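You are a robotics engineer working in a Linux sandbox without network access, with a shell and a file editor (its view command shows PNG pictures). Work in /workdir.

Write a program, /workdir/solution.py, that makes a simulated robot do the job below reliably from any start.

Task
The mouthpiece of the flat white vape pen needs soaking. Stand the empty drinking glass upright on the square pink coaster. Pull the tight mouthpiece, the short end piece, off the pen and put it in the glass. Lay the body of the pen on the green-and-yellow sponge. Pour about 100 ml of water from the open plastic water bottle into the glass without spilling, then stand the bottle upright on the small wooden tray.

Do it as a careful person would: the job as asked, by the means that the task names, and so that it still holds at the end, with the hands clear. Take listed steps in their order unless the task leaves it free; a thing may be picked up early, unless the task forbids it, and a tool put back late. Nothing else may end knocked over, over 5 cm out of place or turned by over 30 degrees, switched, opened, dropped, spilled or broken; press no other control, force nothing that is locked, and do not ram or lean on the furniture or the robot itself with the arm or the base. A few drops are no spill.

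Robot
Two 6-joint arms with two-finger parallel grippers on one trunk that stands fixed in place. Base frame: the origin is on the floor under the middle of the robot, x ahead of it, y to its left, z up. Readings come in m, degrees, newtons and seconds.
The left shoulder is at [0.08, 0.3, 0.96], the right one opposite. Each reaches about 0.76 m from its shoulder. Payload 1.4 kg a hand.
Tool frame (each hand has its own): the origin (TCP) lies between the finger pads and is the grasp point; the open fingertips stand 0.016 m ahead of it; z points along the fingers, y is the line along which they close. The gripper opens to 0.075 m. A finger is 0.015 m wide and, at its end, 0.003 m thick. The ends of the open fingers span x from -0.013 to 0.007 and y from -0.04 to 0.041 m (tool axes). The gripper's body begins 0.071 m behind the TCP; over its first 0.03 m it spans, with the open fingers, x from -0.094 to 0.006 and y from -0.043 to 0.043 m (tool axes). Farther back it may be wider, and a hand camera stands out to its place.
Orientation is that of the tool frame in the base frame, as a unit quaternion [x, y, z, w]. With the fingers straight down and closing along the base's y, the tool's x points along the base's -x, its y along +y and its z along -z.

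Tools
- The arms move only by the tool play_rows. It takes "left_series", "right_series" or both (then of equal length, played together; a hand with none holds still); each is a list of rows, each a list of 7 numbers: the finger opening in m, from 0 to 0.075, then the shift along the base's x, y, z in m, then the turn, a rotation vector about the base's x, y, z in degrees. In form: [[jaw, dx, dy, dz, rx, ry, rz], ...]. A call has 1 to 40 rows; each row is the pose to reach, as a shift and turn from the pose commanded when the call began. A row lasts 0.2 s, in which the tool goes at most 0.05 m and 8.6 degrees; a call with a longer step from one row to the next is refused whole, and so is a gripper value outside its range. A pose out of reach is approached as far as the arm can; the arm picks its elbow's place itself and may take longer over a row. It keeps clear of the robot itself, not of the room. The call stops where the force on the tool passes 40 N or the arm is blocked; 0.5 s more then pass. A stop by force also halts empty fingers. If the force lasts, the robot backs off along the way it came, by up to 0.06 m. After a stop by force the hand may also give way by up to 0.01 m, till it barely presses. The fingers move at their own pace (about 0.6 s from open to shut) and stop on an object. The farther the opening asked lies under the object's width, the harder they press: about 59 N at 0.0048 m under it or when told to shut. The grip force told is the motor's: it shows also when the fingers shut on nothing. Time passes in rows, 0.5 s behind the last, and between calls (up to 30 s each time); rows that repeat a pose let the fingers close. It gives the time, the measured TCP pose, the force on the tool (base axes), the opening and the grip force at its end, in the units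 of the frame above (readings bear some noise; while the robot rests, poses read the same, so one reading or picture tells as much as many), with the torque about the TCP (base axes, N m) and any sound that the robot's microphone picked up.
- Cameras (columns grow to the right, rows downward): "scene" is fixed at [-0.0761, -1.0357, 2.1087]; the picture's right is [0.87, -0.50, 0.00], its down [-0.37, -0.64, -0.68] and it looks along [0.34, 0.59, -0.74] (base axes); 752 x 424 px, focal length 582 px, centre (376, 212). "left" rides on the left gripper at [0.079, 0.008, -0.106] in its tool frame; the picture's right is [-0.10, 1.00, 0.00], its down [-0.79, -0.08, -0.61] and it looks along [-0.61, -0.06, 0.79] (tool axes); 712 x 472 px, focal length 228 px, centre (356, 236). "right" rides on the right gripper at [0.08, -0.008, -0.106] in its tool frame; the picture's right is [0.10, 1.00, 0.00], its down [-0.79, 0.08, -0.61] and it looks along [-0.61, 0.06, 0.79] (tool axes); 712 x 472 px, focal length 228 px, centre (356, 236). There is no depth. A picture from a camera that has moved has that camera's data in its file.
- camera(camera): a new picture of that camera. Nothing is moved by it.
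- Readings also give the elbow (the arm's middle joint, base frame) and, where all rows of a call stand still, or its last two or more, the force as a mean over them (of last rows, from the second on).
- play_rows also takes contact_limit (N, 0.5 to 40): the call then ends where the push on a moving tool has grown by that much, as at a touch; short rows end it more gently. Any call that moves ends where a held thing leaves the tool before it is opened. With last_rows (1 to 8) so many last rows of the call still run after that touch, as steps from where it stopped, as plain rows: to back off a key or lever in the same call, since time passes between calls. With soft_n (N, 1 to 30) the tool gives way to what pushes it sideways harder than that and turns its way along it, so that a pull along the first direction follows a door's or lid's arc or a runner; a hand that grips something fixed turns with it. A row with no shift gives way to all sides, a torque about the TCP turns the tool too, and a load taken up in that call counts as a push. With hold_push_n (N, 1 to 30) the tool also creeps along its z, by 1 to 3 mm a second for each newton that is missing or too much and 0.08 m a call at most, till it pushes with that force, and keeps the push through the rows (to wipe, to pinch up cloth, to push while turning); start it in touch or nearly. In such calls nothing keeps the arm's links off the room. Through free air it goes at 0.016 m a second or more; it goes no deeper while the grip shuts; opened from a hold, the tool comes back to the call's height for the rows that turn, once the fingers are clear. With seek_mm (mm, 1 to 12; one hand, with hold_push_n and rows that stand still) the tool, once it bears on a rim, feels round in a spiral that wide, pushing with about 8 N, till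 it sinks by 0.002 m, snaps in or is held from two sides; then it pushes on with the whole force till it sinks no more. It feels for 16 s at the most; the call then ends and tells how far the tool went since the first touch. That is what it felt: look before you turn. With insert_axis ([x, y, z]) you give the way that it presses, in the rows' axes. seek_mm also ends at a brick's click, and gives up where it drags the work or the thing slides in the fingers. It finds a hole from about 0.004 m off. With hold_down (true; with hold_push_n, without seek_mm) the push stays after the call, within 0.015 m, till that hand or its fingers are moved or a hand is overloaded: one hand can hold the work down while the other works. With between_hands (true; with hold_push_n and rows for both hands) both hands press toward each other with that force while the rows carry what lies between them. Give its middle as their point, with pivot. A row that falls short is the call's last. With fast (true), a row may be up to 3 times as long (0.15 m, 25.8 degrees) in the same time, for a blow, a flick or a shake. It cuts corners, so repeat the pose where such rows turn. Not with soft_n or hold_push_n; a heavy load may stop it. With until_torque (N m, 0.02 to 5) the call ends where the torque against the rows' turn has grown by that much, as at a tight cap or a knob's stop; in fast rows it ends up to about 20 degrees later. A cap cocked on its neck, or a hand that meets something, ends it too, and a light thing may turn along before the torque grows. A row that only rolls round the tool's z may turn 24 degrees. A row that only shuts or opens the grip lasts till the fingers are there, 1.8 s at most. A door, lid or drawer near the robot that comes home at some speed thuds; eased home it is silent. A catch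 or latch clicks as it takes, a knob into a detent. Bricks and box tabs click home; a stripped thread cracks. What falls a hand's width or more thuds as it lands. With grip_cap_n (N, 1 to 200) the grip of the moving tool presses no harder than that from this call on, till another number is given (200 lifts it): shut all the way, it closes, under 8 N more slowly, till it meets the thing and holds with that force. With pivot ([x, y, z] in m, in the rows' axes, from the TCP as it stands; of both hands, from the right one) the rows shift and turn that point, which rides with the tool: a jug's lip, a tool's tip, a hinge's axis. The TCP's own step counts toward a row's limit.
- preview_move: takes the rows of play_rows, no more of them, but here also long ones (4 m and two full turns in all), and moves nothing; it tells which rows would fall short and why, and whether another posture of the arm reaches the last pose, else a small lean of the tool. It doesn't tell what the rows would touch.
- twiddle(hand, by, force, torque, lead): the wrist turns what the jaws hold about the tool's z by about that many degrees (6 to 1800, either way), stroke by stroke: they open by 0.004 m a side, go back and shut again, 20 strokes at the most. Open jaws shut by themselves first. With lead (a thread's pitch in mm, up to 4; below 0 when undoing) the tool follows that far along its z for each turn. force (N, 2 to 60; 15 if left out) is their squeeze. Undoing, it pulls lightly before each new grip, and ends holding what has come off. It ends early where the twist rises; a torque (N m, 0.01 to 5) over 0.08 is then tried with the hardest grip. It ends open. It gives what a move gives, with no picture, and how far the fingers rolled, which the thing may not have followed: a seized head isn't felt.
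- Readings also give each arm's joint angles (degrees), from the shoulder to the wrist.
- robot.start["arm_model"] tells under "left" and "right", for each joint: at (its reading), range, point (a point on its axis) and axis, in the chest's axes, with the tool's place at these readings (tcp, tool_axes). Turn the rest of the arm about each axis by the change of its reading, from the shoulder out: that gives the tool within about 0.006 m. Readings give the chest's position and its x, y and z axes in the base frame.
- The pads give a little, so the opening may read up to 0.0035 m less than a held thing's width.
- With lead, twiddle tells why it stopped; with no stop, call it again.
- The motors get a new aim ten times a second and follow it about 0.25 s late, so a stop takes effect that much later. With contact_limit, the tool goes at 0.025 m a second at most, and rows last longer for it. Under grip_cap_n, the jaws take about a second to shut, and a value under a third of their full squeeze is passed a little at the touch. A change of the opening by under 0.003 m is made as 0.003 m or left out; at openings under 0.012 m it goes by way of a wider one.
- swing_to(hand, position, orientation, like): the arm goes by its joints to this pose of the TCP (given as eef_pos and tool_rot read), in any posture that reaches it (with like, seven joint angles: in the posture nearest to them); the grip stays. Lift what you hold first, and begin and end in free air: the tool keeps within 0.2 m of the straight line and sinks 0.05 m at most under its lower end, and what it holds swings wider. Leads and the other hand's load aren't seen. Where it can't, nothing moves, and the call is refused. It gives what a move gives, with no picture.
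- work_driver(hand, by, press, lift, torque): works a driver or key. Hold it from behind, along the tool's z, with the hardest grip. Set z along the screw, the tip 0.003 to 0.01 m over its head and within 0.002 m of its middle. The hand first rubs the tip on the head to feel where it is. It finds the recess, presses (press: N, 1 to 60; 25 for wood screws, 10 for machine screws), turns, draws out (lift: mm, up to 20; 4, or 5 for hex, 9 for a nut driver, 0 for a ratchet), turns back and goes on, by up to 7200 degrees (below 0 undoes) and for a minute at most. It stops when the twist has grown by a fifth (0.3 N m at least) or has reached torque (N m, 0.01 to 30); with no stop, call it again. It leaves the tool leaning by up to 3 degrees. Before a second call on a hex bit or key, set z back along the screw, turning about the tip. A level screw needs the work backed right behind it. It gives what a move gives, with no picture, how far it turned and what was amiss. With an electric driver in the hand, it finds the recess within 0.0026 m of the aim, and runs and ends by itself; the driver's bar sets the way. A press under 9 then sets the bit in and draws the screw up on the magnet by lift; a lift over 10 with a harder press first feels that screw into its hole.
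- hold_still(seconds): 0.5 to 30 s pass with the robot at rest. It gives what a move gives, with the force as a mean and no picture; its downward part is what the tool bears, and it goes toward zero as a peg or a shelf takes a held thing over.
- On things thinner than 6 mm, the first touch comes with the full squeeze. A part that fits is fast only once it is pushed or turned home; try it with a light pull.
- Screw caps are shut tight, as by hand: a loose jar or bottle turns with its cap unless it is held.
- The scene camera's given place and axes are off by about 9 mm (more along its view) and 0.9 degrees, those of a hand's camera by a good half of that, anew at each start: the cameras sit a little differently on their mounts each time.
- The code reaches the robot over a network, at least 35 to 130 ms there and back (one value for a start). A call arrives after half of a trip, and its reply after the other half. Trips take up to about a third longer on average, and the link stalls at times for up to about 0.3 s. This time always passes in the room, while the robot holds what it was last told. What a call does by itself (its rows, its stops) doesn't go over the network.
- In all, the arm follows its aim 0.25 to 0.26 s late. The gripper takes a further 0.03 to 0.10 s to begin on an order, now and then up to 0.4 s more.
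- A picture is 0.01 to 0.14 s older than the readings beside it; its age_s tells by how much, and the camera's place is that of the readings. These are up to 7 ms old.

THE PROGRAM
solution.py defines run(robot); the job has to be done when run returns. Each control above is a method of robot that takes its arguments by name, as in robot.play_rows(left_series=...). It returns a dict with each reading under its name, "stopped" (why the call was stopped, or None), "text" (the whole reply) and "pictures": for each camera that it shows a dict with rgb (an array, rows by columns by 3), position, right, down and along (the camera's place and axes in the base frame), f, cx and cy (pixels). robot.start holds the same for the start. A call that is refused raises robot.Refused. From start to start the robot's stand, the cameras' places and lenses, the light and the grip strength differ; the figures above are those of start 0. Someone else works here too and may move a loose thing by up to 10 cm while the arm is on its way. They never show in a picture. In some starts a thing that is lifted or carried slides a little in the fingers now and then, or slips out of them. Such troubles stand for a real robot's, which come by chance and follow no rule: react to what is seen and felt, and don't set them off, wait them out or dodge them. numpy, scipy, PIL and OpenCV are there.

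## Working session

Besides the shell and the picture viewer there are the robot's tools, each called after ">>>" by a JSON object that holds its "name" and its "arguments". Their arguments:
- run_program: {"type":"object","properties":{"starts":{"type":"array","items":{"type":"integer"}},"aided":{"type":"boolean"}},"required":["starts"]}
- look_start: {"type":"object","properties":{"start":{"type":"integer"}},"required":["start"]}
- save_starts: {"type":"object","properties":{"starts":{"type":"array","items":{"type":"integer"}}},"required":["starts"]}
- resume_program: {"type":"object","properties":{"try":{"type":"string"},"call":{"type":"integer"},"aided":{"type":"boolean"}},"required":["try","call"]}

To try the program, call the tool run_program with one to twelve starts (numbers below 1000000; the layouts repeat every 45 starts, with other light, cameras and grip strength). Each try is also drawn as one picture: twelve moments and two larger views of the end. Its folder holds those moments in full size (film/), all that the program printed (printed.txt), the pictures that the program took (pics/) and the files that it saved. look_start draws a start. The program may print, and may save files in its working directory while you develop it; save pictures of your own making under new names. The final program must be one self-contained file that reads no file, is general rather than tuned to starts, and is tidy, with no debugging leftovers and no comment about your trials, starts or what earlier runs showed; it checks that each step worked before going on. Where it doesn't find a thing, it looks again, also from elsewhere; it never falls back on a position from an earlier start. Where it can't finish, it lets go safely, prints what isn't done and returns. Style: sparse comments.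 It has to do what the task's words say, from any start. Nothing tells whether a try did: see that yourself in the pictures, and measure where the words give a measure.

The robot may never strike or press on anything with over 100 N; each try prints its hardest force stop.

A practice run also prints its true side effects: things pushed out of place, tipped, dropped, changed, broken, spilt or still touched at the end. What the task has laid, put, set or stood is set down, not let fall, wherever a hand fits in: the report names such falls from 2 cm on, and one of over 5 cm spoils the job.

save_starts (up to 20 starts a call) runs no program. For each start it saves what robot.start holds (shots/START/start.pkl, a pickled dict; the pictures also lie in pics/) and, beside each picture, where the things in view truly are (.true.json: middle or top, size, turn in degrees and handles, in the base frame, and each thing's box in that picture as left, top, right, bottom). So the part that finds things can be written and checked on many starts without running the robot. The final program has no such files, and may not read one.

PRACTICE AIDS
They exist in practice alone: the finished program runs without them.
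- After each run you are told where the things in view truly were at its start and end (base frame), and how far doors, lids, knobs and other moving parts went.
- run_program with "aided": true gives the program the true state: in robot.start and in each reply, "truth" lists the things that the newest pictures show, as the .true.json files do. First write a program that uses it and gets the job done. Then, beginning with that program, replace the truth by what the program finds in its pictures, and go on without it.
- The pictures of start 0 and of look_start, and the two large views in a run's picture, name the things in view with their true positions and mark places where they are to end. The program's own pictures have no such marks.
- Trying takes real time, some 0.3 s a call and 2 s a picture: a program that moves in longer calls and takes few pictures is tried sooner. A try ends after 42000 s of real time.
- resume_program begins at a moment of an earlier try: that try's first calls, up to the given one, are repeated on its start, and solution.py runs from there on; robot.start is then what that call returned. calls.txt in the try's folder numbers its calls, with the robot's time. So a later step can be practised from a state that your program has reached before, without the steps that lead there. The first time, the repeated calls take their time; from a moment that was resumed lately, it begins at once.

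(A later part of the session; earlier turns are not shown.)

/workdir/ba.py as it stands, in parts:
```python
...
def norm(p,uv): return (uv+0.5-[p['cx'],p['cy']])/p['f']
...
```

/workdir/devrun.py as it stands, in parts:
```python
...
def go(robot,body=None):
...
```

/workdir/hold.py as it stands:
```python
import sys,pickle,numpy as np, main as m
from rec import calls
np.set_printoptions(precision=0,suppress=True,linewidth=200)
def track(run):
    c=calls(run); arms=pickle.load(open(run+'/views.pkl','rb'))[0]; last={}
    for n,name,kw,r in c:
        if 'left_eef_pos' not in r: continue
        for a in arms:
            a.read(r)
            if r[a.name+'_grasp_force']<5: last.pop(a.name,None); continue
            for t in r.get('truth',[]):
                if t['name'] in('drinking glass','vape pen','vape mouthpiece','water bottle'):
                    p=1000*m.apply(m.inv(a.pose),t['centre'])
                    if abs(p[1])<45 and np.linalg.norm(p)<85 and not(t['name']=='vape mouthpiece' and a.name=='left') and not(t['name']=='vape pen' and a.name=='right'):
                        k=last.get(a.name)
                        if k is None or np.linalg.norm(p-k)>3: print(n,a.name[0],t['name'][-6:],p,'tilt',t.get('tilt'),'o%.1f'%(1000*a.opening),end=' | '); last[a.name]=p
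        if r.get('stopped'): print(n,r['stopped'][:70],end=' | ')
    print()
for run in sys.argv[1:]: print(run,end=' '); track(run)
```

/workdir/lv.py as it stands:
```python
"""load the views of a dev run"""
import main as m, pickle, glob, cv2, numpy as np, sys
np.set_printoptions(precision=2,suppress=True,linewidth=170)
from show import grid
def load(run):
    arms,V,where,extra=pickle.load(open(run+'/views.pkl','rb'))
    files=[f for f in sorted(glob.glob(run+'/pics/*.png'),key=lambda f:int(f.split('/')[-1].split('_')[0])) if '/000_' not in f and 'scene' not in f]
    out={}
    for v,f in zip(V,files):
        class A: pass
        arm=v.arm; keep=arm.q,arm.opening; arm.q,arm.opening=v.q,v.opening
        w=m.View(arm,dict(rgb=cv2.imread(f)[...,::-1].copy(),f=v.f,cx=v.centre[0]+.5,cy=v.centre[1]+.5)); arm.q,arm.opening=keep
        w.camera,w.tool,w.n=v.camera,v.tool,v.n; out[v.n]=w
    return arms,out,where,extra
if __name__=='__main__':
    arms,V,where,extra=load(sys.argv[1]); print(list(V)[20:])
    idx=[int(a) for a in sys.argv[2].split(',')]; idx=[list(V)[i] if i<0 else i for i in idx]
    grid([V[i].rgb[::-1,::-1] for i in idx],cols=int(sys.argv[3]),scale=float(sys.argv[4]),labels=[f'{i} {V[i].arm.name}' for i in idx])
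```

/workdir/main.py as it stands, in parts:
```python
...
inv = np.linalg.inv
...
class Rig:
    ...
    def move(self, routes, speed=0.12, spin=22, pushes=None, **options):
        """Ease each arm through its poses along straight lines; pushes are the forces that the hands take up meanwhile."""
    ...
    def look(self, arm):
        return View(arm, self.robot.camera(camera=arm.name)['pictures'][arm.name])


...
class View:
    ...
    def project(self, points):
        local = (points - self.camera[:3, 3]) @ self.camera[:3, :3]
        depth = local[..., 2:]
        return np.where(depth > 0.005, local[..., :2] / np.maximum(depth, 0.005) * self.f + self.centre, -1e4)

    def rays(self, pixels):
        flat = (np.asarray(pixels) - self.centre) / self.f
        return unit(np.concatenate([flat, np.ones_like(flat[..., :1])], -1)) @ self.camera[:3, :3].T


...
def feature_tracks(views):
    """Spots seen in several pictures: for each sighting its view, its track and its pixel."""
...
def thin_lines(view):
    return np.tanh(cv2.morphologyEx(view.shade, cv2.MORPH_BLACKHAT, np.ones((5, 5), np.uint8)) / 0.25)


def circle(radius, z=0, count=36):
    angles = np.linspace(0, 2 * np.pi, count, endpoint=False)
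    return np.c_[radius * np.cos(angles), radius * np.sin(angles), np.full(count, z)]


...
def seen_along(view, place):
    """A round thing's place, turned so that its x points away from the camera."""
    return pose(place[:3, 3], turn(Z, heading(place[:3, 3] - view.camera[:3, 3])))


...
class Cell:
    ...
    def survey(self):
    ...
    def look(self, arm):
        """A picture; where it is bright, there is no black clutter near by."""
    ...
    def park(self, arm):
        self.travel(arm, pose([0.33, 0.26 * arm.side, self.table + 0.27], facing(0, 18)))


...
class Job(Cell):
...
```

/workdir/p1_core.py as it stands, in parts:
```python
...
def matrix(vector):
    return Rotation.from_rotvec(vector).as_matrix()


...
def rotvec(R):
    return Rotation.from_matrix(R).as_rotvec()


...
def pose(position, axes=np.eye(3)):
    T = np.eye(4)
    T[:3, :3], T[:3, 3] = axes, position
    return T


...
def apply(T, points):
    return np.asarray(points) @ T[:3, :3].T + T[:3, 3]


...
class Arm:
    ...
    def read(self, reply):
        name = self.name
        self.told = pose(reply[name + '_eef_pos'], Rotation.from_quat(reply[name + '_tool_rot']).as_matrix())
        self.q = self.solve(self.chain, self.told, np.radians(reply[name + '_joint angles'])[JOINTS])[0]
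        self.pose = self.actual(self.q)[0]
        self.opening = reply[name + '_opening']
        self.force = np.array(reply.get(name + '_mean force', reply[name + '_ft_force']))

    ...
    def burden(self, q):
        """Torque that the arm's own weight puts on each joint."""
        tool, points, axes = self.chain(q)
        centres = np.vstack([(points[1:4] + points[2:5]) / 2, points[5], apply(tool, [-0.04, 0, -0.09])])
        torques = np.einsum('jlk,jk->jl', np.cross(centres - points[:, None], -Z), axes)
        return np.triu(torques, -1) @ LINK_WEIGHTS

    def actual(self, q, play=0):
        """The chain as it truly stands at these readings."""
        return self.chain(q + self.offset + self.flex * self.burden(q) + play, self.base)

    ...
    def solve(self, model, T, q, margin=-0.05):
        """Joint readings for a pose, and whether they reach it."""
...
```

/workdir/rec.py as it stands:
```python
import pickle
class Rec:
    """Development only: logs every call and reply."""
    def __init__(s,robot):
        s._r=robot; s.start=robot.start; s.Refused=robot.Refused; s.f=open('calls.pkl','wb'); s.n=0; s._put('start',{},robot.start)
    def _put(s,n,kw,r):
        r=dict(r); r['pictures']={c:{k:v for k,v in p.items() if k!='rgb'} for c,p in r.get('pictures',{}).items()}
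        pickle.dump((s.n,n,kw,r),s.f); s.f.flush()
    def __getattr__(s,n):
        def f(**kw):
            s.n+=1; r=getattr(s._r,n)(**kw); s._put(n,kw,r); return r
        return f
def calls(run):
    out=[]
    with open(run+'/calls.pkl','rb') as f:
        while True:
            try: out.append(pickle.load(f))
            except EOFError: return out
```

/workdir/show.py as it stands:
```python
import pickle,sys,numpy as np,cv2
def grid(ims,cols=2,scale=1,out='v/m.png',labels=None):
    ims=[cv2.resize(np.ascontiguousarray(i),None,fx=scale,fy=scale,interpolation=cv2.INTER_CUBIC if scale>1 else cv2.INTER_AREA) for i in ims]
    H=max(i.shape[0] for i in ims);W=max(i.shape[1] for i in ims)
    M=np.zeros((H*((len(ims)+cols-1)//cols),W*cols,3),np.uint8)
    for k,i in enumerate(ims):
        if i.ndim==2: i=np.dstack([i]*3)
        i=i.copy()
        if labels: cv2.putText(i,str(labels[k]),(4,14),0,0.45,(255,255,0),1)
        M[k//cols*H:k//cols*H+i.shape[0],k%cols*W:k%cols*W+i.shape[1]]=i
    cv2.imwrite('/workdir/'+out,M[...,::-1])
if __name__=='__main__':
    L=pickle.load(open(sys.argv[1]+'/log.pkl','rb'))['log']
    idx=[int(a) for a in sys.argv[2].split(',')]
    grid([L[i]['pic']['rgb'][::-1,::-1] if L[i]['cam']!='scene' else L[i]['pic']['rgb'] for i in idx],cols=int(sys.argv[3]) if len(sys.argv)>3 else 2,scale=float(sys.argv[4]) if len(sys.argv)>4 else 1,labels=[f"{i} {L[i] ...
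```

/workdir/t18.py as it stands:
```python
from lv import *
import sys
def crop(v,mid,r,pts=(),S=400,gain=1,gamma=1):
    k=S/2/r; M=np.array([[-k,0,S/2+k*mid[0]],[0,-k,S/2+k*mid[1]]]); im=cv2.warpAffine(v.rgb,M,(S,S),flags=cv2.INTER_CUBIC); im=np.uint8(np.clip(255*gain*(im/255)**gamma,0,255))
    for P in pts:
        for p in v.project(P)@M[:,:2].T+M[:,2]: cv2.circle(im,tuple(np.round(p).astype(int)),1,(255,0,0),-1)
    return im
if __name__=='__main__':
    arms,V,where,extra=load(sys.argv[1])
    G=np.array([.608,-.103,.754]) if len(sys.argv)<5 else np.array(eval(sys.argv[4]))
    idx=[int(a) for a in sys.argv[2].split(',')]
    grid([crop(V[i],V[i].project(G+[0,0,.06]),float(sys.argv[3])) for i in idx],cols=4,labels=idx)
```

```bash
cd /workdir && python hold.py runs/016_start2 runs/016_start5 runs/016_start11 runs/016_start13 | cut -c1-1800; python - <<'E'
from rec import calls
C=calls('runs/016_start2')
for n,name,kw,r in C[166:256]:
    T={t['name']:t for t in r.get('truth',[])}
    if name!='camera' and 'water bottle' in T and (n<175 or n>212): print(n,T['water bottle']['foot_top_z'],T['water bottle']['tilt'],T['water bottle']['centre'],T.get('wooden tray',{}).get('centre'),r['right_opening'],r['right_grasp_force'],r['right_eef_pos'][2])
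E
```

```text
runs/016_start2 37 r  glass [ 19. -36.  29.] tilt 4 o5.4 | 39 stopped in row 15 (right hand): the held thing left the tool; the comm | 54 r  glass [ 17. -34.  25.] tilt 1 o5.7 | 56 r  glass [ 55. -27.  53.] tilt 0 o0.0 | 56 stopped in row 8 (right hand): the held thing left the tool; the comma | 84 r  glass [ 18. -35.  27.] tilt 2 o5.7 | 109 l pe pen [-3. -2. 12.] tilt 90 o21.0 | 113 l pe pen [-3.  2. 14.] tilt 76 o21.0 | 121 r hpiece [-2.  0. 15.] tilt 76 o11.4 | 122 l pe pen [-6. -0. 16.] tilt 76 o21.0 | 125 l pe pen [-3.  1. 14.] tilt 83 o21.0 | 127 l pe pen [-4. -3. 11.] tilt 91 o21.0 | 128 r hpiece [-6. -2. 14.] tilt 37 o11.1 | 132 r  glass [24. -3. 33.] tilt 0 o11.1 | 132 r hpiece [-9.  0. 13.] tilt 37 o11.1 | 133 r  glass [ 9. -3. 13.] tilt 0 o11.1 | 133 r hpiece [-9. -1. 13.] tilt 37 o11.1 | 139 l pe pen [-2.  0. 12.] tilt 91 o21.0 | 168 r bottle [ -7.  -2. -16.] tilt 0 o56.4 | 169 r bottle [ -3.  -3. -16.] tilt 2 o56.1 | 170 r bottle [ -6.   1. -16.] tilt 1 o56.1 | 171 r bottle [  5.  -3. -19.] tilt 38 o55.5 | 219 r bottle [  4.   1. -18.] tilt 2 o55.5 | 220 r bottle [  9.   1. -17.] tilt 3 o55.2 | 246 r bottle [ 18.  -4. -20.] tilt 2 o54.6 | 247 r bottle [ 17.  -0. -21.] tilt 1 o54.6 | 252 r bottle [ 13.  -1. -21.] tilt 0 o54.6 | 
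runs/016_start5 36 r  glass [ 23. -32.  25.] tilt 1 o6.5 | 38 r  glass [ 21. -35.  23.] tilt 1 o6.5 | 47 r  glass [ 20. -32.  23.] tilt 1 o6.5 | 59 l pe pen [-0.  1. 12.] tilt 90 o20.9 | 68 r hpiece [-1.  1. 17.] tilt 77 o11.2 | 70 r hpiece [ 1.  2. 20.] tilt 76 o11.2 | 71 l pe pen [-3. -0. 13.] tilt 77 o20.9 | 73 l pe pen [-0.  1. 11.] tilt 85 o20.9 | 76 r hpiece [-4. -0. 14.] tilt 45 o11.2 | 80 r  glass [31. -2. 29.] tilt 0 o11.2 | 80 r hpiece [-7. -2. 14.] tilt 45 o11.2 | 81 r  glass [34. -1. 30.] tilt 0 o11.2 | 81 r hpiece [-6.  0. 15.] tilt 45 o11.2 | 82 r  glass [14. -3. 13.] tilt 0 o11.2 | 82 r hpiece [-7. -3. 15.] tilt 45 o11.2 | 83 r  glass [15. -0. 13.] tilt 0 o11.2 | 83 r hpiece [-6.  1. 15.] tilt 45 o11.2 | 84 r  glass [17. -3. 14.] tilt 0 o11.2 | 84 r hpiece [-6. -2. 16.] tilt 45 o11.2 | 85 r  glass [14. -1. 13.] tilt 0 o11.2 | 85 r hpiece [-6.  1. 15.] tilt 45 o11.2 | 111 r bottle [-17.   1. -12.] tilt 0 o58.0 | 112 r bottle [-14.   2. -12.] tilt 1 o56.5 | 113 r bottle [-17.   1. -11.] tilt 1 o56.5 | 114 r bottle [-13.  -4. -14.] tilt 40 o56.5 | 133 r bottle [-10.  -5. -13.] tilt 73 o56.5 | 171 r bottle [-13.  -5. -14.] tilt 77 o56.5 | 174 r bottle [-16.   1. -11.] tilt 1 o56.5 | 175 r bottle [-11.   1. -12.] tilt 0 o56.5 | 184 r bottle [-11.  -2. -11.] tilt 1 o56.5 | 202 r bottle [-11.   1. -12.] tilt 1 o56.5 | 219 r bottle [-11.  -2. -11.] tilt 0 o56.5 | 222 r bottle [-11.   1. -12.] tilt 1 o56.5 | 229 r bottle [-16.  -2. -13.] tilt 1 o56.5 | 233 r bottle [-15.   1. -11.] tilt 0 o56.5 | 
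runs/016_start11 36 r  glass [ 14. -35.  31.] tilt 2 o5.7 | 62 l pe pen [8. 2. 5.] tilt 90 o21.1 | 66 l pe pen [ 9. -0.  3.] tilt 77 o20.9 | 71 r hpiece [ 1.  3. 18.] tilt 76 o10.9 | 72 l pe pen [ 6. -1.  5.] tilt 76 o20.9 | 73 r hpiece [ 3.  4. 20.] tilt 76 o10.9 | 75 l pe pen [ 3. -1.  7.] tilt 76 o20.9 | 77 l pe pen [ 9. -0.  3.] tilt 87 o20.9 | 79 l pe pen [9. 0. 6.] tilt 90 o20.9 | 80 r hpiece [ 2.  0. 15.] tilt 24 o10.8 | 82 r  glass [30.  2. 79.] tilt 0 o10.8 | 82 r hpiece [ 1.  2. 15.] tilt 24 o10.8 | 84 r  glass [11.  2. 33.] tilt 0 o10.8 | 84 r hpiece [ 1.  2. 15.] tilt 24 o10.8 | 85 r  glass [1. 3. 9.] tilt 0 o10.8 | 85 r hpiece [ 1.  2. 15.] tilt 24 o10.8 | 86 r  glass [0. 1. 8.] tilt 0 o10.8 | 86 r hpiece [ 1. -1. 17.] tilt 24 o10.8 | 87 r  glass [1. 3. 9.] tilt 0 o10.8 | 87 r hpiece [ 1.  2. 16.] tilt 24 o10.8 | 93 l pe pen [12.  2.  5.] tilt 92 o20.9 | 112 r bottle [-12.   2. -10.] tilt 0 o57.1 | 124 r bottle [-10.  -1.  -9.] tilt 59 o57.1 | 174 r bottle [ -5.   1. -11.] tilt 2 o56.4 | 228 r bottle [ -9.  -1. -11.] tilt 2 o56.4 | 229 r bottle [ -8.   2. -11.] tilt 1 o56.4 | 
runs/016_start13 36 r  glass [ 24. -33.  25.] tilt 0 o6.1 | 38 r  glass [ 22. -35.  24.] tilt 0 o6.1 | 40 r  glass [ 22. -32.  24.] tilt 1 o6.1 | 55 l pe pen [8. 0. 5.] tilt 90 o20.8 | 66 r hpiece [ 1.  1. 16.] tilt 76 o10.9 | 68 l pe pen [ 5. -1.  7.] tilt 76 o20.8 | 68 r hpiece [ 3.  3. 18.] tilt 76 o10.9 | 72 l pe pen [ 8. -0.  5.] tilt 85 o20.8 | 75 r hpiece [-2. -0. 14.] tilt 44 o10.9 | 77 r hpiece [-3.  2. 14.] tilt 44 o10.9 | 79 r  glass [35.  1. 33.] tilt 0 o10.9 | 79 r hpiece [-4.  2. 15.] tilt 44 o10.9 | 80 r  glass [15.  3. 14.] tilt 0 o10.9 | 80 r hpiece [-5.  3. 14.] tilt 44 o10.9 | 81 r  glass [15.  1. 14.] tilt 0 o10.9 | 81 r hpiece [-4.  2. 15.] tilt 44 o10.9 | 82 r  glass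 [16. -0. 15.] tilt 0 o10.9 | 82 r hpiece [-3. -1. 15.] tilt 44 o10.9 | 83 r  glass [15.  3. 14.] tilt 0 o10.9 | 83 r hpiece [-4.  2. 15.] tilt 44 o10.9 | 89 l pe pen [11.  0.  5.] tilt 90 o20.8 | 109 r bottle [-15.   2. -10.] tilt 0 o57.8 | 110 r bottle [-11.   2. -10.] tilt 0 o57.6 | 112 r bottle [-10.  -2. -11.] tilt 40 o57.8 | 157 r bottle [ -7.  -4. -11.] tilt 89 o57.8 | 163 r bottle [-12.  -4. -12.] tilt 78 o57.8 | 166 r bottle [-15.   2.  -9.] tilt 2 o57.6 | 167 r bottle [-10.   1. -10.] tilt 1 o57.6 | 221 r bottle [-14.  -1. -10.] tilt 2 o57.6 | 224 r bottle [-13.   2. -10.] tilt 1 o57.6 | 
166 [0.75, 0.963] 0 [0.62, -0.21, 0.856] [0.48, -0.3, 0.756] 0.0747 0.1 0.8695
167 [0.75, 0.963] 0 [0.62, -0.21, 0.856] [0.48, -0.3, 0.756] 0.0747 0.1 0.854
168 [0.75, 0.963] 0 [0.62, -0.21, 0.857] [0.48, -0.3, 0.756] 0.0564 16.0 0.8538
169 [0.764, 0.979] 2 [0.616, -0.211, 0.871] [0.48, -0.3, 0.756] 0.0561 16.1 0.8709
170 [0.764, 0.979] 1 [0.641, -0.151, 0.872] [0.48, -0.3, 0.756] 0.0561 16.3 0.8696
171 [0.753, 0.972] 38 [0.639, -0.156, 0.862] [0.48, -0.3, 0.756] 0.0555 17.2 0.8596
174 [0.754, 0.967] 43 [0.638, -0.156, 0.86] [0.48, -0.3, 0.756] 0.0555 17.3 0.8577
214 [0.827, 0.931] 84 [0.65, -0.178, 0.879] [0.48, -0.3, 0.756] 0.0555 16.7 0.8736
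216 [0.791, 0.934] 73 [0.648, -0.175, 0.862] [0.48, -0.3, 0.756] 0.0555 16.6 0.8559
217 [0.791, 0.934] 73 [0.648, -0.175, 0.862] [0.48, -0.3, 0.756] 0.0558 18.1 0.8561
219 [0.76, 0.976] 2 [0.64, -0.153, 0.868] [0.48, -0.3, 0.756] 0.0555 16.2 0.8745
220 [0.753, 0.971] 3 [0.466, -0.298, 0.862] [0.452, -0.362, 0.756] 0.0552 16.7 0.8679
222 [0.753, 0.971] 3 [0.466, -0.299, 0.862] [0.452, -0.363, 0.756] 0.0552 16.5 0.8679
224 [0.753, 0.971] 3 [0.465, -0.299, 0.862] [0.452, -0.363, 0.756] 0.0552 16.0 0.8679
226 [0.753, 0.971] 3 [0.465, -0.299, 0.862] [0.452, -0.363, 0.756] 0.0552 16.6 0.8678
228 [0.753, 0.971] 3 [0.465, -0.299, 0.862] [0.451, -0.363, 0.756] 0.0552 16.0 0.8678
230 [0.753, 0.971] 3 [0.465, -0.299, 0.862] [0.451, -0.364, 0.756] 0.0552 16.6 0.8678
232 [0.753, 0.971] 3 [0.465, -0.299, 0.862] [0.451, -0.364, 0.756] 0.0552 16.9 0.8678
234 [0.753, 0.971] 3 [0.465, -0.299, 0.862] [0.451, -0.364, 0.756] 0.0552 16.5 0.8678
236 [0.753, 0.971] 3 [0.465, -0.3, 0.862] [0.451, -0.364, 0.756] 0.0552 16.7 0.8678
238 [0.753, 0.971] 3 [0.465, -0.3, 0.862] [0.451, -0.364, 0.756] 0.0552 16.3 0.8678
240 [0.753, 0.971] 3 [0.465, -0.3, 0.862] [0.451, -0.364, 0.756] 0.0552 16.4 0.8678
242 [0.753, 0.971] 3 [0.465, -0.3, 0.862] [0.451, -0.364, 0.756] 0.0552 16.6 0.8679
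244 [0.753, 0.971] 3 [0.465, -0.3, 0.862] [0.451, -0.364, 0.756] 0.0552 16.3 0.8679
246 [0.753, 0.968] 2 [0.608, -0.212, 0.86] [0.451, -0.365, 0.756] 0.0546 16.3 0.8791
247 [0.75, 0.964] 1 [0.612, -0.211, 0.857] [0.451, -0.365, 0.756] 0.0546 16.5 0.8754
248 [0.75, 0.964] 1 [0.613, -0.211, 0.857] [0.451, -0.365, 0.756] 0.0546 16.2 0.8749
249 [0.75, 0.964] 1 [0.613, -0.211, 0.857] [0.451, -0.365, 0.756] 0.0546 16.4 0.8747
250 [0.75, 0.964] 1 [0.613, -0.211, 0.857] [0.451, -0.365, 0.756] 0.0546 16.6 0.8749
251 [0.75, 0.963] 0 [0.615, -0.211, 0.857] [0.451, -0.365, 0.756] 0.0546 16.5 0.8739
252 [0.75, 0.963] 0 [0.615, -0.211, 0.857] [0.451, -0.365, 0.756] 0.0546 16.4 0.8728
253 [0.75, 0.963] 0 [0.615, -0.211, 0.856] [0.451, -0.365, 0.756] 0.075 0.1 0.8478
254 [0.75, 0.963] 0 [0.615, -0.211, 0.856] [0.451, -0.365, 0.756] 0.075 0.0 0.873
255 [0.75, 0.963] 0 [0.615, -0.211, 0.856] [0.451, -0.365, 0.756] 0.075 0.0 1.0133
```

```bash
cd /workdir && cat > t40.py <<'E'
from t18 import *
ims=[];lab=[]
for run,ns in (('016_start2',[221,222+1]),('016_start5',[176]),('016_start8',[76]),('016_start12',[79,89])):
    arms,V,where,extra=load('runs/'+run)
    for n in ns: ims.append(V[n].rgb[::-1,::-1]); lab.append(f'{run} {n}')
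grid(ims,cols=2,scale=.9,labels=lab)
E
python t40.py; grep -n -A14 '^\[7[3-6]\]' runs/016_start8/log.txt | cut -c1-150 | tail -22; grep '^\[7[7-9]\]\|^\[8[0-9]\]' runs/016_start12/log.txt | cut -c1-150
```

```text
61:[73] move r 2 [ 606. -161.  949.] off [ 1.1 -0.3 -0.5] 0.4 F [-8. -2. -2.] o10.9 
62:[74] find glass 1 (659 -147 751 h5) [0.6, 0.59, 0.12, 0.1]
63:[74] glance glass 1 [ 660. -147.  750.]
64:[75] move r 1 [ 662. -146.  895.] off [ 0.6  0.1 -0.1] 0.3 F [7. 2. 3.] o10.9 
65:[76] find glass 1 None [0.62, 0.14, 0.14, 0.11]
66:[76] glance glass inf [ 660. -147.  750.]
67-[77] move r 2 [ 576. -147.  936.] off [-3.5 -1.  -7.5] 1.2 F [-7. -2. -3.] o10.9 
68-[79] move r 2 [ 589. -185.  942.] off [-0.3  0.7 -0.6] 0.2 F [-7.  1. -2.] o10.9 
69-[81] move r 2 [ 562. -173.  976.] off [-0.5 -1.2 -1.5] 0.1 F [ 5. -0.  0.] o10.9 
70-[82] find glass 3 (660 -148 750 h0) [0.45, 0.09, 0.06]
71-[83] move r 2 [ 605. -161.  949.] off [-0.6  0.2  0.2] 0.4 F [-3. -0.  1.] o10.9 
72-[84] find glass 1 (659 -147 750 h0) [0.6, 0.6, 0.12, 0.09]
73-[84] glance glass 1 [ 659. -147.  750.]
74-[85] move r 1 [ 662. -146.  895.] off [ 0.2  0.8 -0. ] 0.2 F [ 0. -1.  1.] o10.9 
75-[86] find glass 1 None [0.62, 0.19, 0.15, 0.14]
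76-[86] glance glass inf [ 659. -147.  750.]
77-[87] move r 2 [ 579. -146.  937.] off [-0.1 -0.2 -5.6] 0.4 F [9. 1. 1.] o10.9 
78-[89] move r 2 [ 589. -186.  941.] off [-0.3  0.5 -1.6] 0.4 F [-14.   0.  -5.] o10.9 
79-[91] move r 2 [ 560. -173.  972.] off [-2.1 -0.7 -5.6] 1.0 F [-1.  0. -3.] o10.9 
80-[92] find glass 3 (660 -148 750 h0) [0.44, 0.12, 0.06]
[77] find glass 1 (658 -150 754 h5) [0.66, 0.61, 0.11, 0.1]
[77] glance glass 1 [ 658. -150.  754.]
[78] move r 1 [ 657. -150.  902.] off [-2.9 -0.2  3.2] 0.3 F [-8. -1.  1.] o10.8 
[79] find glass 1 (637 -32 754 h0) [0.66, 0.22, 0.2, 0.18]
[79] glance glass 120 [ 658. -150.  754.]
[80] move r 2 [ 578. -148.  946.] off [ 0.4  1.  -1.3] 0.1 F [8. 2. 1.] o10.8 
[82] move r 2 [ 588. -190.  947.] off [ 0.8 -0.9 -0.3] 0.3 F [-5.  0.  0.] o10.8 
[84] move r 2 [ 556. -175.  977.] off [-4.5 -0.3 -5. ] 1.2 F [-2. -0. -2.] o10.8 
[85] find glass 3 (659 -150 754 h0) [0.46, 0.2, 0.1, 0.08]
[86] move r 2 [ 605. -165.  958.] off [ 2.4 -0.4  2.4] 0.6 F [4. 1. 3.] o10.8 
[87] find glass 1 (659 -152 754 h0) [0.62, 0.62, 0.11, 0.08]
[87] glance glass 2 [ 658. -152.  754.]
[88] move r 1 [ 659. -153.  907.] off [ 0.7 -0.8  4.7] 0.4 F [-2. -0.  1.] o10.8 
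[89] find glass 1 None [0.67, 0.18, 0.13, 0.11]
[89] glance glass inf [ 658. -152.  754.]
```

View /workdir/v/m.png

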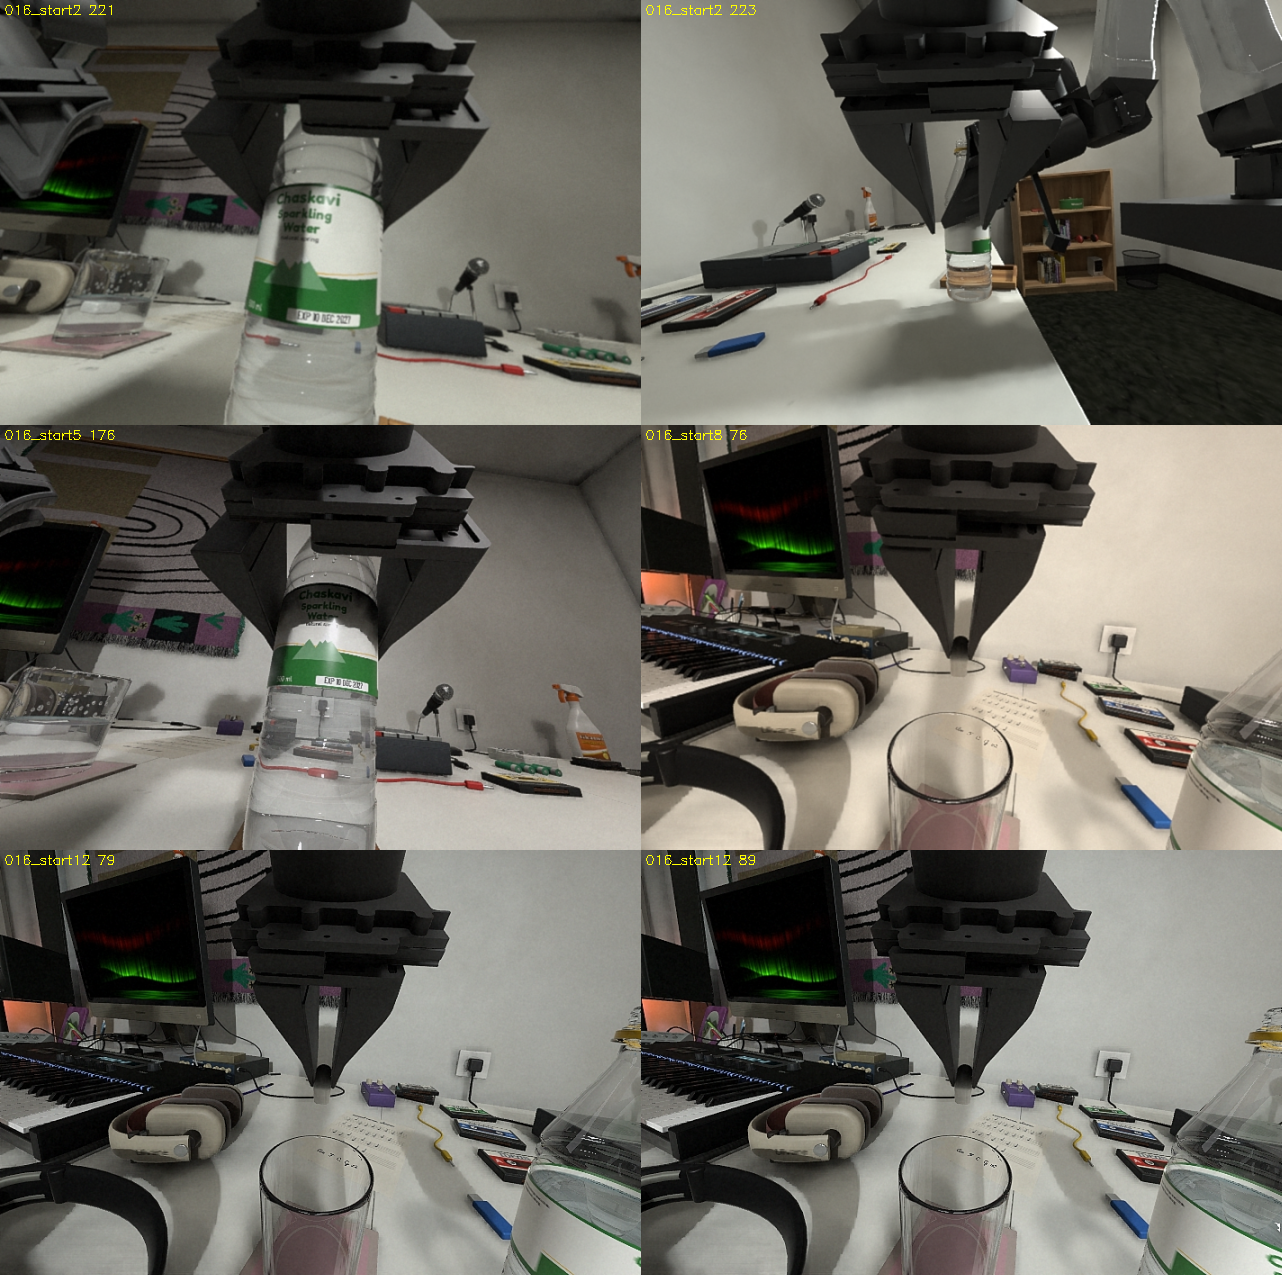

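```bash
cd /workdir && cat > t40.py <<'E'
from t18 import *
ims=[];lab=[]
for run,ns in (('016_start8',[74,76]),('016_start12',[77,79])):
    arms,V,where,extra=load('runs/'+run)
    G=where['glass']
    for n in ns:
        v=V[n]; P=m.apply(G,m.circle(.0385,.091))
        ims.append(crop(v,v.project(P).mean(0),110,[P],S=320)); lab.append(f'{run} {n}')
        print(n,m.GLASS.fit([v],G)[1],m.GLASS.fit([v],m.seen_along(v,G),(1,1,1,0,0,0)),v.camera[:3,3],np.degrees(v.q))
        w=type('A',(),{})(); w.rgb=np.uint8(255*np.dstack([m.thin_lines(v)]*3)); w.project=v.project
        ims.append(crop(w,v.project(P).mean(0),110,[],S=320)); lab.append('')
grid(ims,cols=4,labels=lab)
E
python t40.py
```

```text
74 0.5740448643239991 (array([[ 0.96, -0.29,  0.  ,  0.66],
       [ 0.29,  0.96,  0.  , -0.15],
       [ 0.  ,  0.  ,  1.  ,  0.75],
       [ 0.  ,  0.  ,  0.  ,  1.  ]]), np.float64(0.610666717790688)) [ 0.49 -0.2   0.98] [12.35 42.56 59.39 39.98 84.82 -2.68]
76 0.05067166165624965 (array([[ 0.95, -0.31,  0.  ,  0.66],
       [ 0.31,  0.95,  0.  , -0.15],
       [ 0.  ,  0.  ,  1.  ,  0.75],
       [ 0.  ,  0.  ,  0.  ,  1.  ]]), np.float64(0.06213600819319254)) [ 0.54 -0.19  0.92] [12.58 64.95 30.29 46.49 85.15 -3.05]
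77 0.6175611495661238 (array([[ 0.96, -0.27,  0.  ,  0.66],
       [ 0.27,  0.96,  0.  , -0.15],
       [ 0.  ,  0.  ,  1.  ,  0.75],
       [ 0.  ,  0.  ,  0.  ,  1.  ]]), np.float64(0.6643327379392253)) [ 0.48 -0.2   0.99] [14.37 42.49 58.97 41.   90.43 -1.33]
79 0.06747175262880016 (array([[ 0.96, -0.28,  0.  ,  0.66],
       [ 0.28,  0.96,  0.  , -0.15],
       [ 0.  ,  0.  ,  1.  ,  0.75],
       [ 0.  ,  0.  ,  0.  ,  1.  ]]), np.float64(0.055314497700035443)) [ 0.53 -0.19  0.94] [14.39 63.53 31.55 47.4  90.66 -1.38]
```

View /workdir/v/m.png

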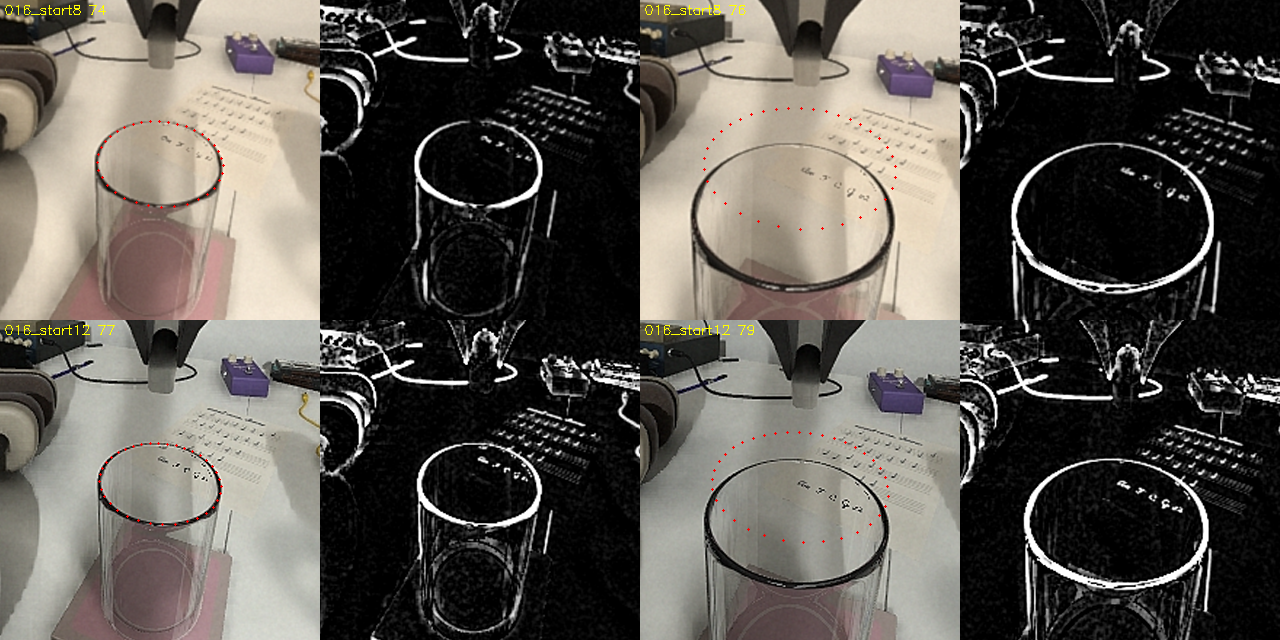

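```bash
cd /workdir && python - <<'E'
import pickle,numpy as np, main as m
from rec import calls
np.set_printoptions(precision=1,suppress=True,linewidth=200)
for run,rng in (('runs/016_start8',range(72,79)),('runs/016_start12',range(75,81))):
    C=calls(run); arms=pickle.load(open(run+'/views.pkl','rb'))[0]; a=arms[1]
    for n,name,kw,r in C:
        if n in rng and 'right_eef_pos' in r:
            a.read(r); T={t['name']:t for t in r.get('truth',[])}
            mp=T.get('vape mouthpiece'); g=T.get('drinking glass')
            print(n,name,r['time_s'],'pose',1000*a.pose[:3,3],'told',1000*a.told[:3,3],'mp',mp and mp['centre'],mp and mp['tilt'],'glass',g and g['centre'],r['right_joint angles'],[(k,p.get('age_s'),np.round(p['position'],3)) for k,p in r['pictures'].items()] if name=='camera' else '')
E
```

```text
72 play_rows 105.1 pose [ 438.8  -64.1 1003.4] told [ 438.1  -74.3 1002.9] mp [0.443, -0.043, 1.0] 76 glass [0.66, -0.147, 0.8] [10.0, 14.9, 0.0, 115.4, -10.7, 28.7, 30.2] 
73 play_rows 113.3 pose [ 606.  -161.1  949.3] told [ 608.2 -166.6  946.7] mp [0.618, -0.158, 0.938] 40 glass [0.66, -0.147, 0.8] [12.4, 42.5, 0.0, 59.4, 40.0, 84.9, -2.7] 
75 play_rows 115.1 pose [ 662.1 -146.4  894.8] told [ 665.3 -152.8  893.7] mp [0.682, -0.142, 0.899] 43 glass [0.66, -0.147, 0.8] [12.6, 64.9, 0.0, 30.3, 46.5, 85.1, -3.1] 
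77 play_rows 117.4 pose [ 576.  -147.1  935.5] told [ 577.3 -152.9  933.8] mp [0.586, -0.148, 0.921] 29 glass [0.66, -0.147, 0.8] [16.1, 50.3, 0.0, 44.2, 59.8, 94.1, 13.2] 
75 play_rows 108.6 pose [441.2 -66.4 959.3] told [448.7 -64.  951.1] mp [0.446, -0.047, 0.955] 75 glass [0.658, -0.149, 0.8] [12.2, 20.3, 0.0, 119.2, -19.4, 36.2, 32.9] 
76 play_rows 117.2 pose [ 603.1 -162.5  952.2] told [ 604.8 -162.8  947.5] mp [0.614, -0.159, 0.939] 40 glass [0.658, -0.149, 0.8] [14.4, 42.5, 0.0, 58.9, 41.1, 90.5, -1.3] 
78 play_rows 119.0 pose [ 656.6 -149.5  902.1] told [ 658.4 -149.5  898.4] mp [0.672, -0.145, 0.901] 42 glass [0.658, -0.149, 0.8] [14.4, 63.5, 0.0, 31.7, 47.3, 90.7, -1.3] 
80 play_rows 121.4 pose [ 578.  -147.6  945.8] told [ 578.7 -149.   943.1] mp [0.586, -0.148, 0.929] 30 glass [0.658, -0.149, 0.8] [18.1, 50.6, 0.0, 41.9, 61.1, 100.2, 15.0] 
```

```bash
cd /workdir && cat > pnp.py <<'E'
"""true camera pose of later views from the survey's points"""
from lv import *
from scipy.spatial.transform import Rotation
sift=cv2.SIFT_create(1500,contrastThreshold=.02,enable_precise_upscale=True)
def feats(v):
    k,c=sift.detectAndCompute(np.uint8(255*(v.rgb.mean(2)/255)**.7),cv2.erode(v.free,np.ones((15,15),np.uint8)))
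    return np.array([a.pt for a in k]),np.sqrt(c/c.sum(1,keepdims=True))
def build(S):
    seen,track,px=m.feature_tracks(S); F=[feats(v) for v in S]; P=[];D=[]
    for t in range(track.max()+1):
        i=np.flatnonzero(track==t); A=np.zeros((3,3));b=np.zeros(3)
        for k in i:
            r=S[seen[k]].rays(px[k]); M=np.eye(3)-np.outer(r,r); A+=M;b+=M@S[seen[k]].camera[:3,3]
        p=np.linalg.solve(A+1e-9*np.eye(3),b)
        if max(np.linalg.norm(S[seen[k]].project(p)-px[k]) for k in i)<1.2 and np.linalg.eigvalsh(A)[0]>.01:
            for k in i:
                P.append(p); D.append(F[seen[k]][1][np.linalg.norm(F[seen[k]][0]-px[k],axis=1).argmin()])
    return np.array(P),np.array(D)
def locate(v,P,D):
    px,c=feats(v); s=c@D.T
    near=np.linalg.norm(v.project(P)[None]-px[:,None],axis=2)<45; s=s*near
    j=s.argmax(1); ok=s.max(1)>.9
    if ok.sum()<12: return None
    K=np.array([[v.f,0,v.centre[0]],[0,v.f,v.centre[1]],[0,0,1]])
    good,r,t,inl=cv2.solvePnPRansac(P[j[ok]],px[ok],K,None,reprojectionError=1.5,iterationsCount=500)
    if not good or len(inl)<12: return None
    return m.inv(m.pose(t.ravel(),m.matrix(r.ravel()))),len(inl)
if __name__=='__main__':
    np.set_printoptions(precision=1)
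    out=[]
    for run in sys.argv[1:]:
        arms,V,where,extra=load(run); L=list(V.values()); P,D=build(L[:20]); last={}
        for v in L[20:]:
            if v.arm.name in last and np.abs(v.q-last[v.arm.name]).max()<.01: continue
            last[v.arm.name]=v.q; r=locate(v,P,D)
            if r:
                tool=r[0]@m.inv(v.arm.mount); d=1000*(tool-v.tool)[:3,3]; w=np.degrees(m.rotvec(tool[:3,:3]@v.tool[:3,:3].T))
                out.append((run,v.n,v.arm.name,v.q,d,w,r[1],v.arm.burden(v.q)))
    pickle.dump(out,open('pnp.pkl','wb'))
E
python pnp.py runs/016_start8 runs/016_start12 runs/016_start5 runs/016_start13 runs/016_start11 runs/016_start2 && python - <<'E'
import pickle,numpy as np
np.set_printoptions(precision=1,suppress=True,linewidth=200)
for run,n,a,q,d,w,k,b in pickle.load(open('/workdir/pnp.pkl','rb')):
    if run.endswith(('t8','t5')) and n<120: print(run[-2:],n,a[0],np.degrees(q).round(),'d',d,'w',w,k)
E
```

```text
t8 32 r [ 12.   2. 123.  16.  95.   2.] d [-0.3 -3.3  1.6] w [ 0.   0.4 -0.1] 30
t8 34 r [ 10.  20. 113.   7.  93.   0.] d [ 0.5  1.1 -0. ] w [0.  0.1 0.1] 22
t8 39 r [17. 58. 55. 28. 91. -1.] d [ 0.4  0.5 -1.9] w [-0.3 -0.4 -0.3] 14
t8 47 r [19. 33. 81. 25. 92. -1.] d [ 0.   0.6 -1.8] w [-0.2 -0.2 -0.3] 16
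t8 62 r [ 11.  14. 117. -12.  30.  30.] d [-0.4 -4.8  2.6] w [-0.1  0.4 -0.2] 14
t8 74 r [12. 43. 59. 40. 85. -3.] d [-3.4 -6.   8. ] w [-0.8 -0.1 -0.2] 17
t8 76 r [13. 65. 30. 46. 85. -3.] d [ 4.8 -5.8 17. ] w [ 0.7 -1.3  0.1] 12
t8 78 r [16. 50. 44. 60. 94. 13.] d [-0.3 -3.2  0.7] w [-0.   0.2  0.1] 33
t8 80 r [  9.  51.  42.  61.  76. -19.] d [-1.3  0.8  0.4] w [-0.3 -0.1 -0.1] 14
t8 82 r [12. 42. 50. 60. 85. -3.] d [ 0.4 -1.8 -1.9] w [ 0.1  0.2 -0.2] 38
t8 84 r [12. 43. 59. 40. 85. -3.] d [ 1.   0.1 -2.8] w [ 0.1 -0.1 -0.2] 20
t8 86 r [13. 65. 30. 47. 85. -3.] d [ 7.9 -2.5 16.4] w [ 0.4 -2.5 -0.1] 13
t8 88 r [16. 50. 45. 59. 94. 13.] d [-0.1 -3.1  0.4] w [ 0.1  0.4 -0. ] 30
t8 92 r [12. 43. 50. 60. 85. -3.] d [-0.2 -2.6 -0.4] w [-0.2 -0.  -0.1] 34
t8 94 r [12. 42. 60. 39. 85. -3.] d [-1.5 -2.3  0.3] w [-0.1 -0.  -0.2] 24
t8 96 r [13. 65. 30. 48. 85. -3.] d [ 8.  -1.3 25.9] w [ 0.4 -2.8 -0.1] 16
t8 98 r [16. 50. 45. 58. 95. 13.] d [ 0.3 -2.9 -0. ] w [0.  0.3 0. ] 37
t8 102 r [12. 42. 50. 60. 85. -3.] d [ 0.9 -0.6 -2. ] w [-0.  -0.  -0.1] 37
t8 104 r [12. 43. 59. 40. 85. -3.] d [-1.8 -1.1  0.7] w [-0.2 -0.1 -0.2] 23
t8 106 r [13. 65. 30. 47. 85. -3.] d [ 7.9 -1.  16.5] w [ 0.5 -2.7 -0.1] 18
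t8 108 r [16. 50. 45. 58. 94. 13.] d [ 1.   0.1 -2.8] w [-0.  -0.2 -0.2] 30
t8 110 r [  9.  51.  42.  60.  76. -19.] d [-1.8  1.8 -0. ] w [-0.3 -0.2 -0.3] 18
t8 112 r [12. 42. 51. 60. 85. -3.] d [-1.7 -2.3  0.3] w [-0.1 -0.  -0.1] 33
t8 114 r [12. 43. 59. 40. 85. -3.] d [-1.4 -1.  -0.6] w [-0.2 -0.2 -0.3] 24
t8 116 r [13. 65. 30. 47. 85. -3.] d [ 6.1  3.5 16.2] w [ 0.4 -3.2 -0.5] 15
t8 118 r [16. 50. 46. 58. 94. 13.] d [ 0.  -1.4 -1.2] w [ 0.1  0.2 -0.1] 31
t5 32 r [ 20.   2. 123.  14. 100.   1.] d [-1.1 -6.7  6.6] w [-0.1  0.6  0.3] 17
t5 53 l [ -8.   8. 128.  11.  72. -23.] d [-0.8 -1.2  2.9] w [0.2 0.5 0.1] 17
t5 77 r [19. 39. 68. 29. 90. -4.] d [-0.6 -9.1  6.6] w [-0.2  0.5  0.3] 16
t5 88 r [19. 47. 59. 30. 90. -4.] d [ 0.7 -3.8  1.5] w [-0.2  0.1  0. ] 15
```

```bash
cd /workdir && python pnp.py runs/015_start0 runs/015_start4 runs/015_start1 runs/016_start12 runs/016_start5 runs/016_start13 runs/016_start11 runs/016_start2 && python - <<'E'
import pickle,numpy as np
np.set_printoptions(precision=1,suppress=True,linewidth=200)
O=pickle.load(open('/workdir/pnp.pkl','rb')); print(len(O))
for run,n,a,q,d,w,k,b in sorted(O,key=lambda o:o[3][2]):
    if np.linalg.norm(w)>1 or np.degrees(q[2])<43: print(run[5:],n,a[0],np.degrees(q).round(),'d',d,'w',w,k,b)
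E
python - <<'E'
import pickle,numpy as np
s=pickle.load(open('/workdir/shots/8/start.pkl','rb')); print(s['arm_model']['right'])
E
```

```text
134
016_start12 109 r [14. 64. 30. 48. 91. -1.] d [ 6.4 -1.9 10.3] w [ 0.5 -2.   0.1] 12 [ 0.  14.1  6.3  1.1 -0.   0. ]
016_start12 119 r [14. 65. 30. 48. 91. -1.] d [ 8.7 -1.6 15.6] w [ 0.7 -2.7 -0. ] 12 [ 0.  14.2  6.3  1.1 -0.   0. ]
016_start12 99 r [14. 63. 31. 47. 90. -1.] d [0.2 2.3 9.1] w [ 0.1 -0.5 -0.3] 14 [ 0.  14.1  6.3  1.1 -0.   0. ]
015_start4 41 r [19. 66. 33. 47. 93. -1.] d [ 7.  -1.4 12.8] w [ 0.6 -1.2  0.3] 14 [ 0.  14.2  6.3  1.  -0.   0. ]
015_start0 54 r [18. 65. 36. 43. 94. -0.] d [-0.8  6.8 -1.5] w [ 0.1 -0.4 -0. ] 16 [ 0.  14.2  6.3  1.1 -0.   0. ]
016_start2 60 r [ 32.  53.  38.  63. 108.  37.] d [0.2 1.5 1.4] w [ 0.2 -0.2  0.2] 27 [ 0.  12.9  6.   0.8 -0.2 -0. ]
016_start13 179 l [ 40.  60.  39.  37.  58. -29.] d [0.3 6.9 2.1] w [0.4 0.2 0.1] 17 [ 0.  14.   6.4  1.2  0.2  0. ]
016_start2 131 r [25. 60. 39. 43. 91.  4.] d [ 1.7 -2.8  2.9] w [-0.2 -0.1  0.1] 21 [ 0.  13.9  6.4  1.1 -0.  -0. ]
016_start13 215 l [ 40.  59.  39.  37.  58. -29.] d [ 0.6 -1.3 -0.4] w [ 0.4 -0.1  0.5] 18 [ 0.  13.9  6.4  1.2  0.2  0. ]
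015_start4 121 l [36. 60. 40. 36. 87.  2.] d [-0.4 -1.6 -3.4] w [-0.2 -0.  -0.1] 14 [ 0.  14.1  6.5  1.2  0.  -0. ]
015_start0 100 r [13. 59. 41. 40. 88. -3.] d [ 0.3 -4.1  1.5] w [-0.1 -0.  -0.1] 26 [ 0.  13.9  6.4  1.1  0.   0. ]
016_start12 131 r [ 18.  51.  41.  62. 100.  15.] d [-1.3 -0.  -0.5] w [ 0.1  0.2 -0.2] 30 [ 0.  12.7  6.   0.8 -0.1  0. ]
016_start12 121 r [ 18.  51.  42.  61. 100.  15.] d [-1.8  0.4  0.6] w [ 0.1  0.3 -0.2] 24 [ 0.  12.7  6.   0.8 -0.1  0. ]
016_start12 81 r [ 18.  51.  42.  61. 100.  15.] d [-0.9 -1.1 -1.2] w [-0.   0.  -0.2] 28 [ 0.  12.7  6.   0.8 -0.1  0. ]
016_start2 72 r [ 31.  48.  42.  71. 101.  37.] d [ 1.2 -1.3  1.1] w [ 0.1  0.  -0.1] 51 [ 0.  12.2  5.8  0.6 -0.1 -0. ]
015_start0 194 l [39. 58. 42. 30. 94. -2.] d [-7.6 -2.9 -1.9] w [-0.2 -0.2  0.1] 13 [ 0.  14.   6.6  1.3 -0.   0. ]
016_start12 91 r [ 18.  50.  43.  61. 100.  15.] d [-0.8 -2.9 -1.2] w [ 0.1  0.1 -0.1] 28 [ 0.  12.7  6.   0.8 -0.1  0. ]
015_start4 91 r [  9.  50.  43.  60.  78. -19.] d [-2.2  2.8 -2.9] w [-0.2 -0.1 -0. ] 12 [ 0.  12.7  6.   0.8  0.1 -0. ]
016_start13 78 r [18. 59. 44. 33. 87. -0.] d [  7.8 -10.9   3.9] w [0.  0.7 1.1] 13 [ 0.  14.   6.5  1.2  0.  -0. ]
015_start4 133 r [ -2.  48.  95. -32.  86.  -3.] d [-12.9  12.    1.3] w [ 0.3  1.3 -0.8] 12 [ 0.  12.2  5.7  1.6  0.   0. ]
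015_start4 36 r [  9.  32. 105.  10.  94.   0.] d [-2.9 -2.5  7.9] w [0.1 0.9 0.4] 21 [ 0.  10.   5.5  1.  -0.   0. ]
015_start1 64 l [ -8.  11. 125.  13.  71. -20.] d [ 11.3  -8.7 -11.1] w [ 0.5 -0.6  0.9] 16 [ 0.   7.1  5.4  0.9  0.2 -0. ]
015_start1 72 l [ -7.  10. 125.  12.  72. -20.] d [-3.3 -4.7  7.3] w [0.4 1.1 0.3] 17 [ 0.   7.   5.4  0.9  0.2 -0. ]
{'at': [0.13, 26.77, 0.0, 93.44, 60.64, 89.45, -0.32], 'range': [[-148.0, 173.0], [-88.0, 118.0], [0.0, 0.0], [2.0, 175.0], [-88.0, 88.0], [2.0, 178.0], [-118.0, 118.0]], 'point': [[0.06, -0.3, -0.0409], [0.08, -0.2999, 0.0], [0.08, -0.2999, 0.0], [0.1989, -0.2997, 0.2357], [0.4408, -0.2991, 0.1643], [0.4792, -0.2991, 0.0897], [0.4392, -0.2988, 0.055]], 'axis': [[0.0, 0.0, 1.0], [-0.0022, 1.0, 0.0], [0.0, 0.0, 0.0], [-0.0022, 1.0, 0.0], [-0.0022, 1.0, 0.0], [-0.9999, -0.0022, 0.0149], [-0.0149, 0.0095, -0.9998]], 'slides': [False, False, False, False, False, False, False], 'tcp': [0.3933, -0.2979, -0.0754], 'tool_axes': [[-0.9999, -0.0078, 0.0148], [-0.0076, 0.9999, 0.0096], [-0.0149, 0.0095, -0.9998]]}
```

```bash
cd /workdir && cat > solution.py <<'E'
import sys; sys.path.insert(0,'/workdir')
import devrun, main as m, numpy as np
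def body(robot):
    j=m.Job(robot); j.survey(); a=j.right
    j.park(j.left)
    for q2,q3s in ((55,(50,44,40,37,34,31,28,24,20,28,34,40,50)),(40,(50,40,34,28)),(66,(40,36,33,30,27))):
        for q3 in q3s:
            q=np.radians([13,q2,q3,142-q2-q3 if q2+q3>85 else 75,87,-2])
            j.rig.move({a:a.actual(q)[0]},speed=.08); j.rig.look(a)
def run(robot): devrun.go(robot,body)
E
python - <<'E'
import pickle,numpy as np,main as m
np.set_printoptions(precision=3,suppress=True)
a=pickle.load(open('runs/016_start8/views.pkl','rb'))[0][1]
for q2,q3 in((55,50),(55,20),(40,50),(40,28),(66,40),(66,27)): print(a.actual(np.radians([13,q2,q3,142-q2-q3 if q2+q3>85 else 75,87,-2]))[0][:3,3])
E
```

```text
[ 0.642 -0.151  0.892]
[ 0.582 -0.166  1.004]
[ 0.59  -0.164  1.009]
[ 0.548 -0.175  1.095]
[ 0.665 -0.146  0.843]
[ 0.661 -0.147  0.9  ]
```

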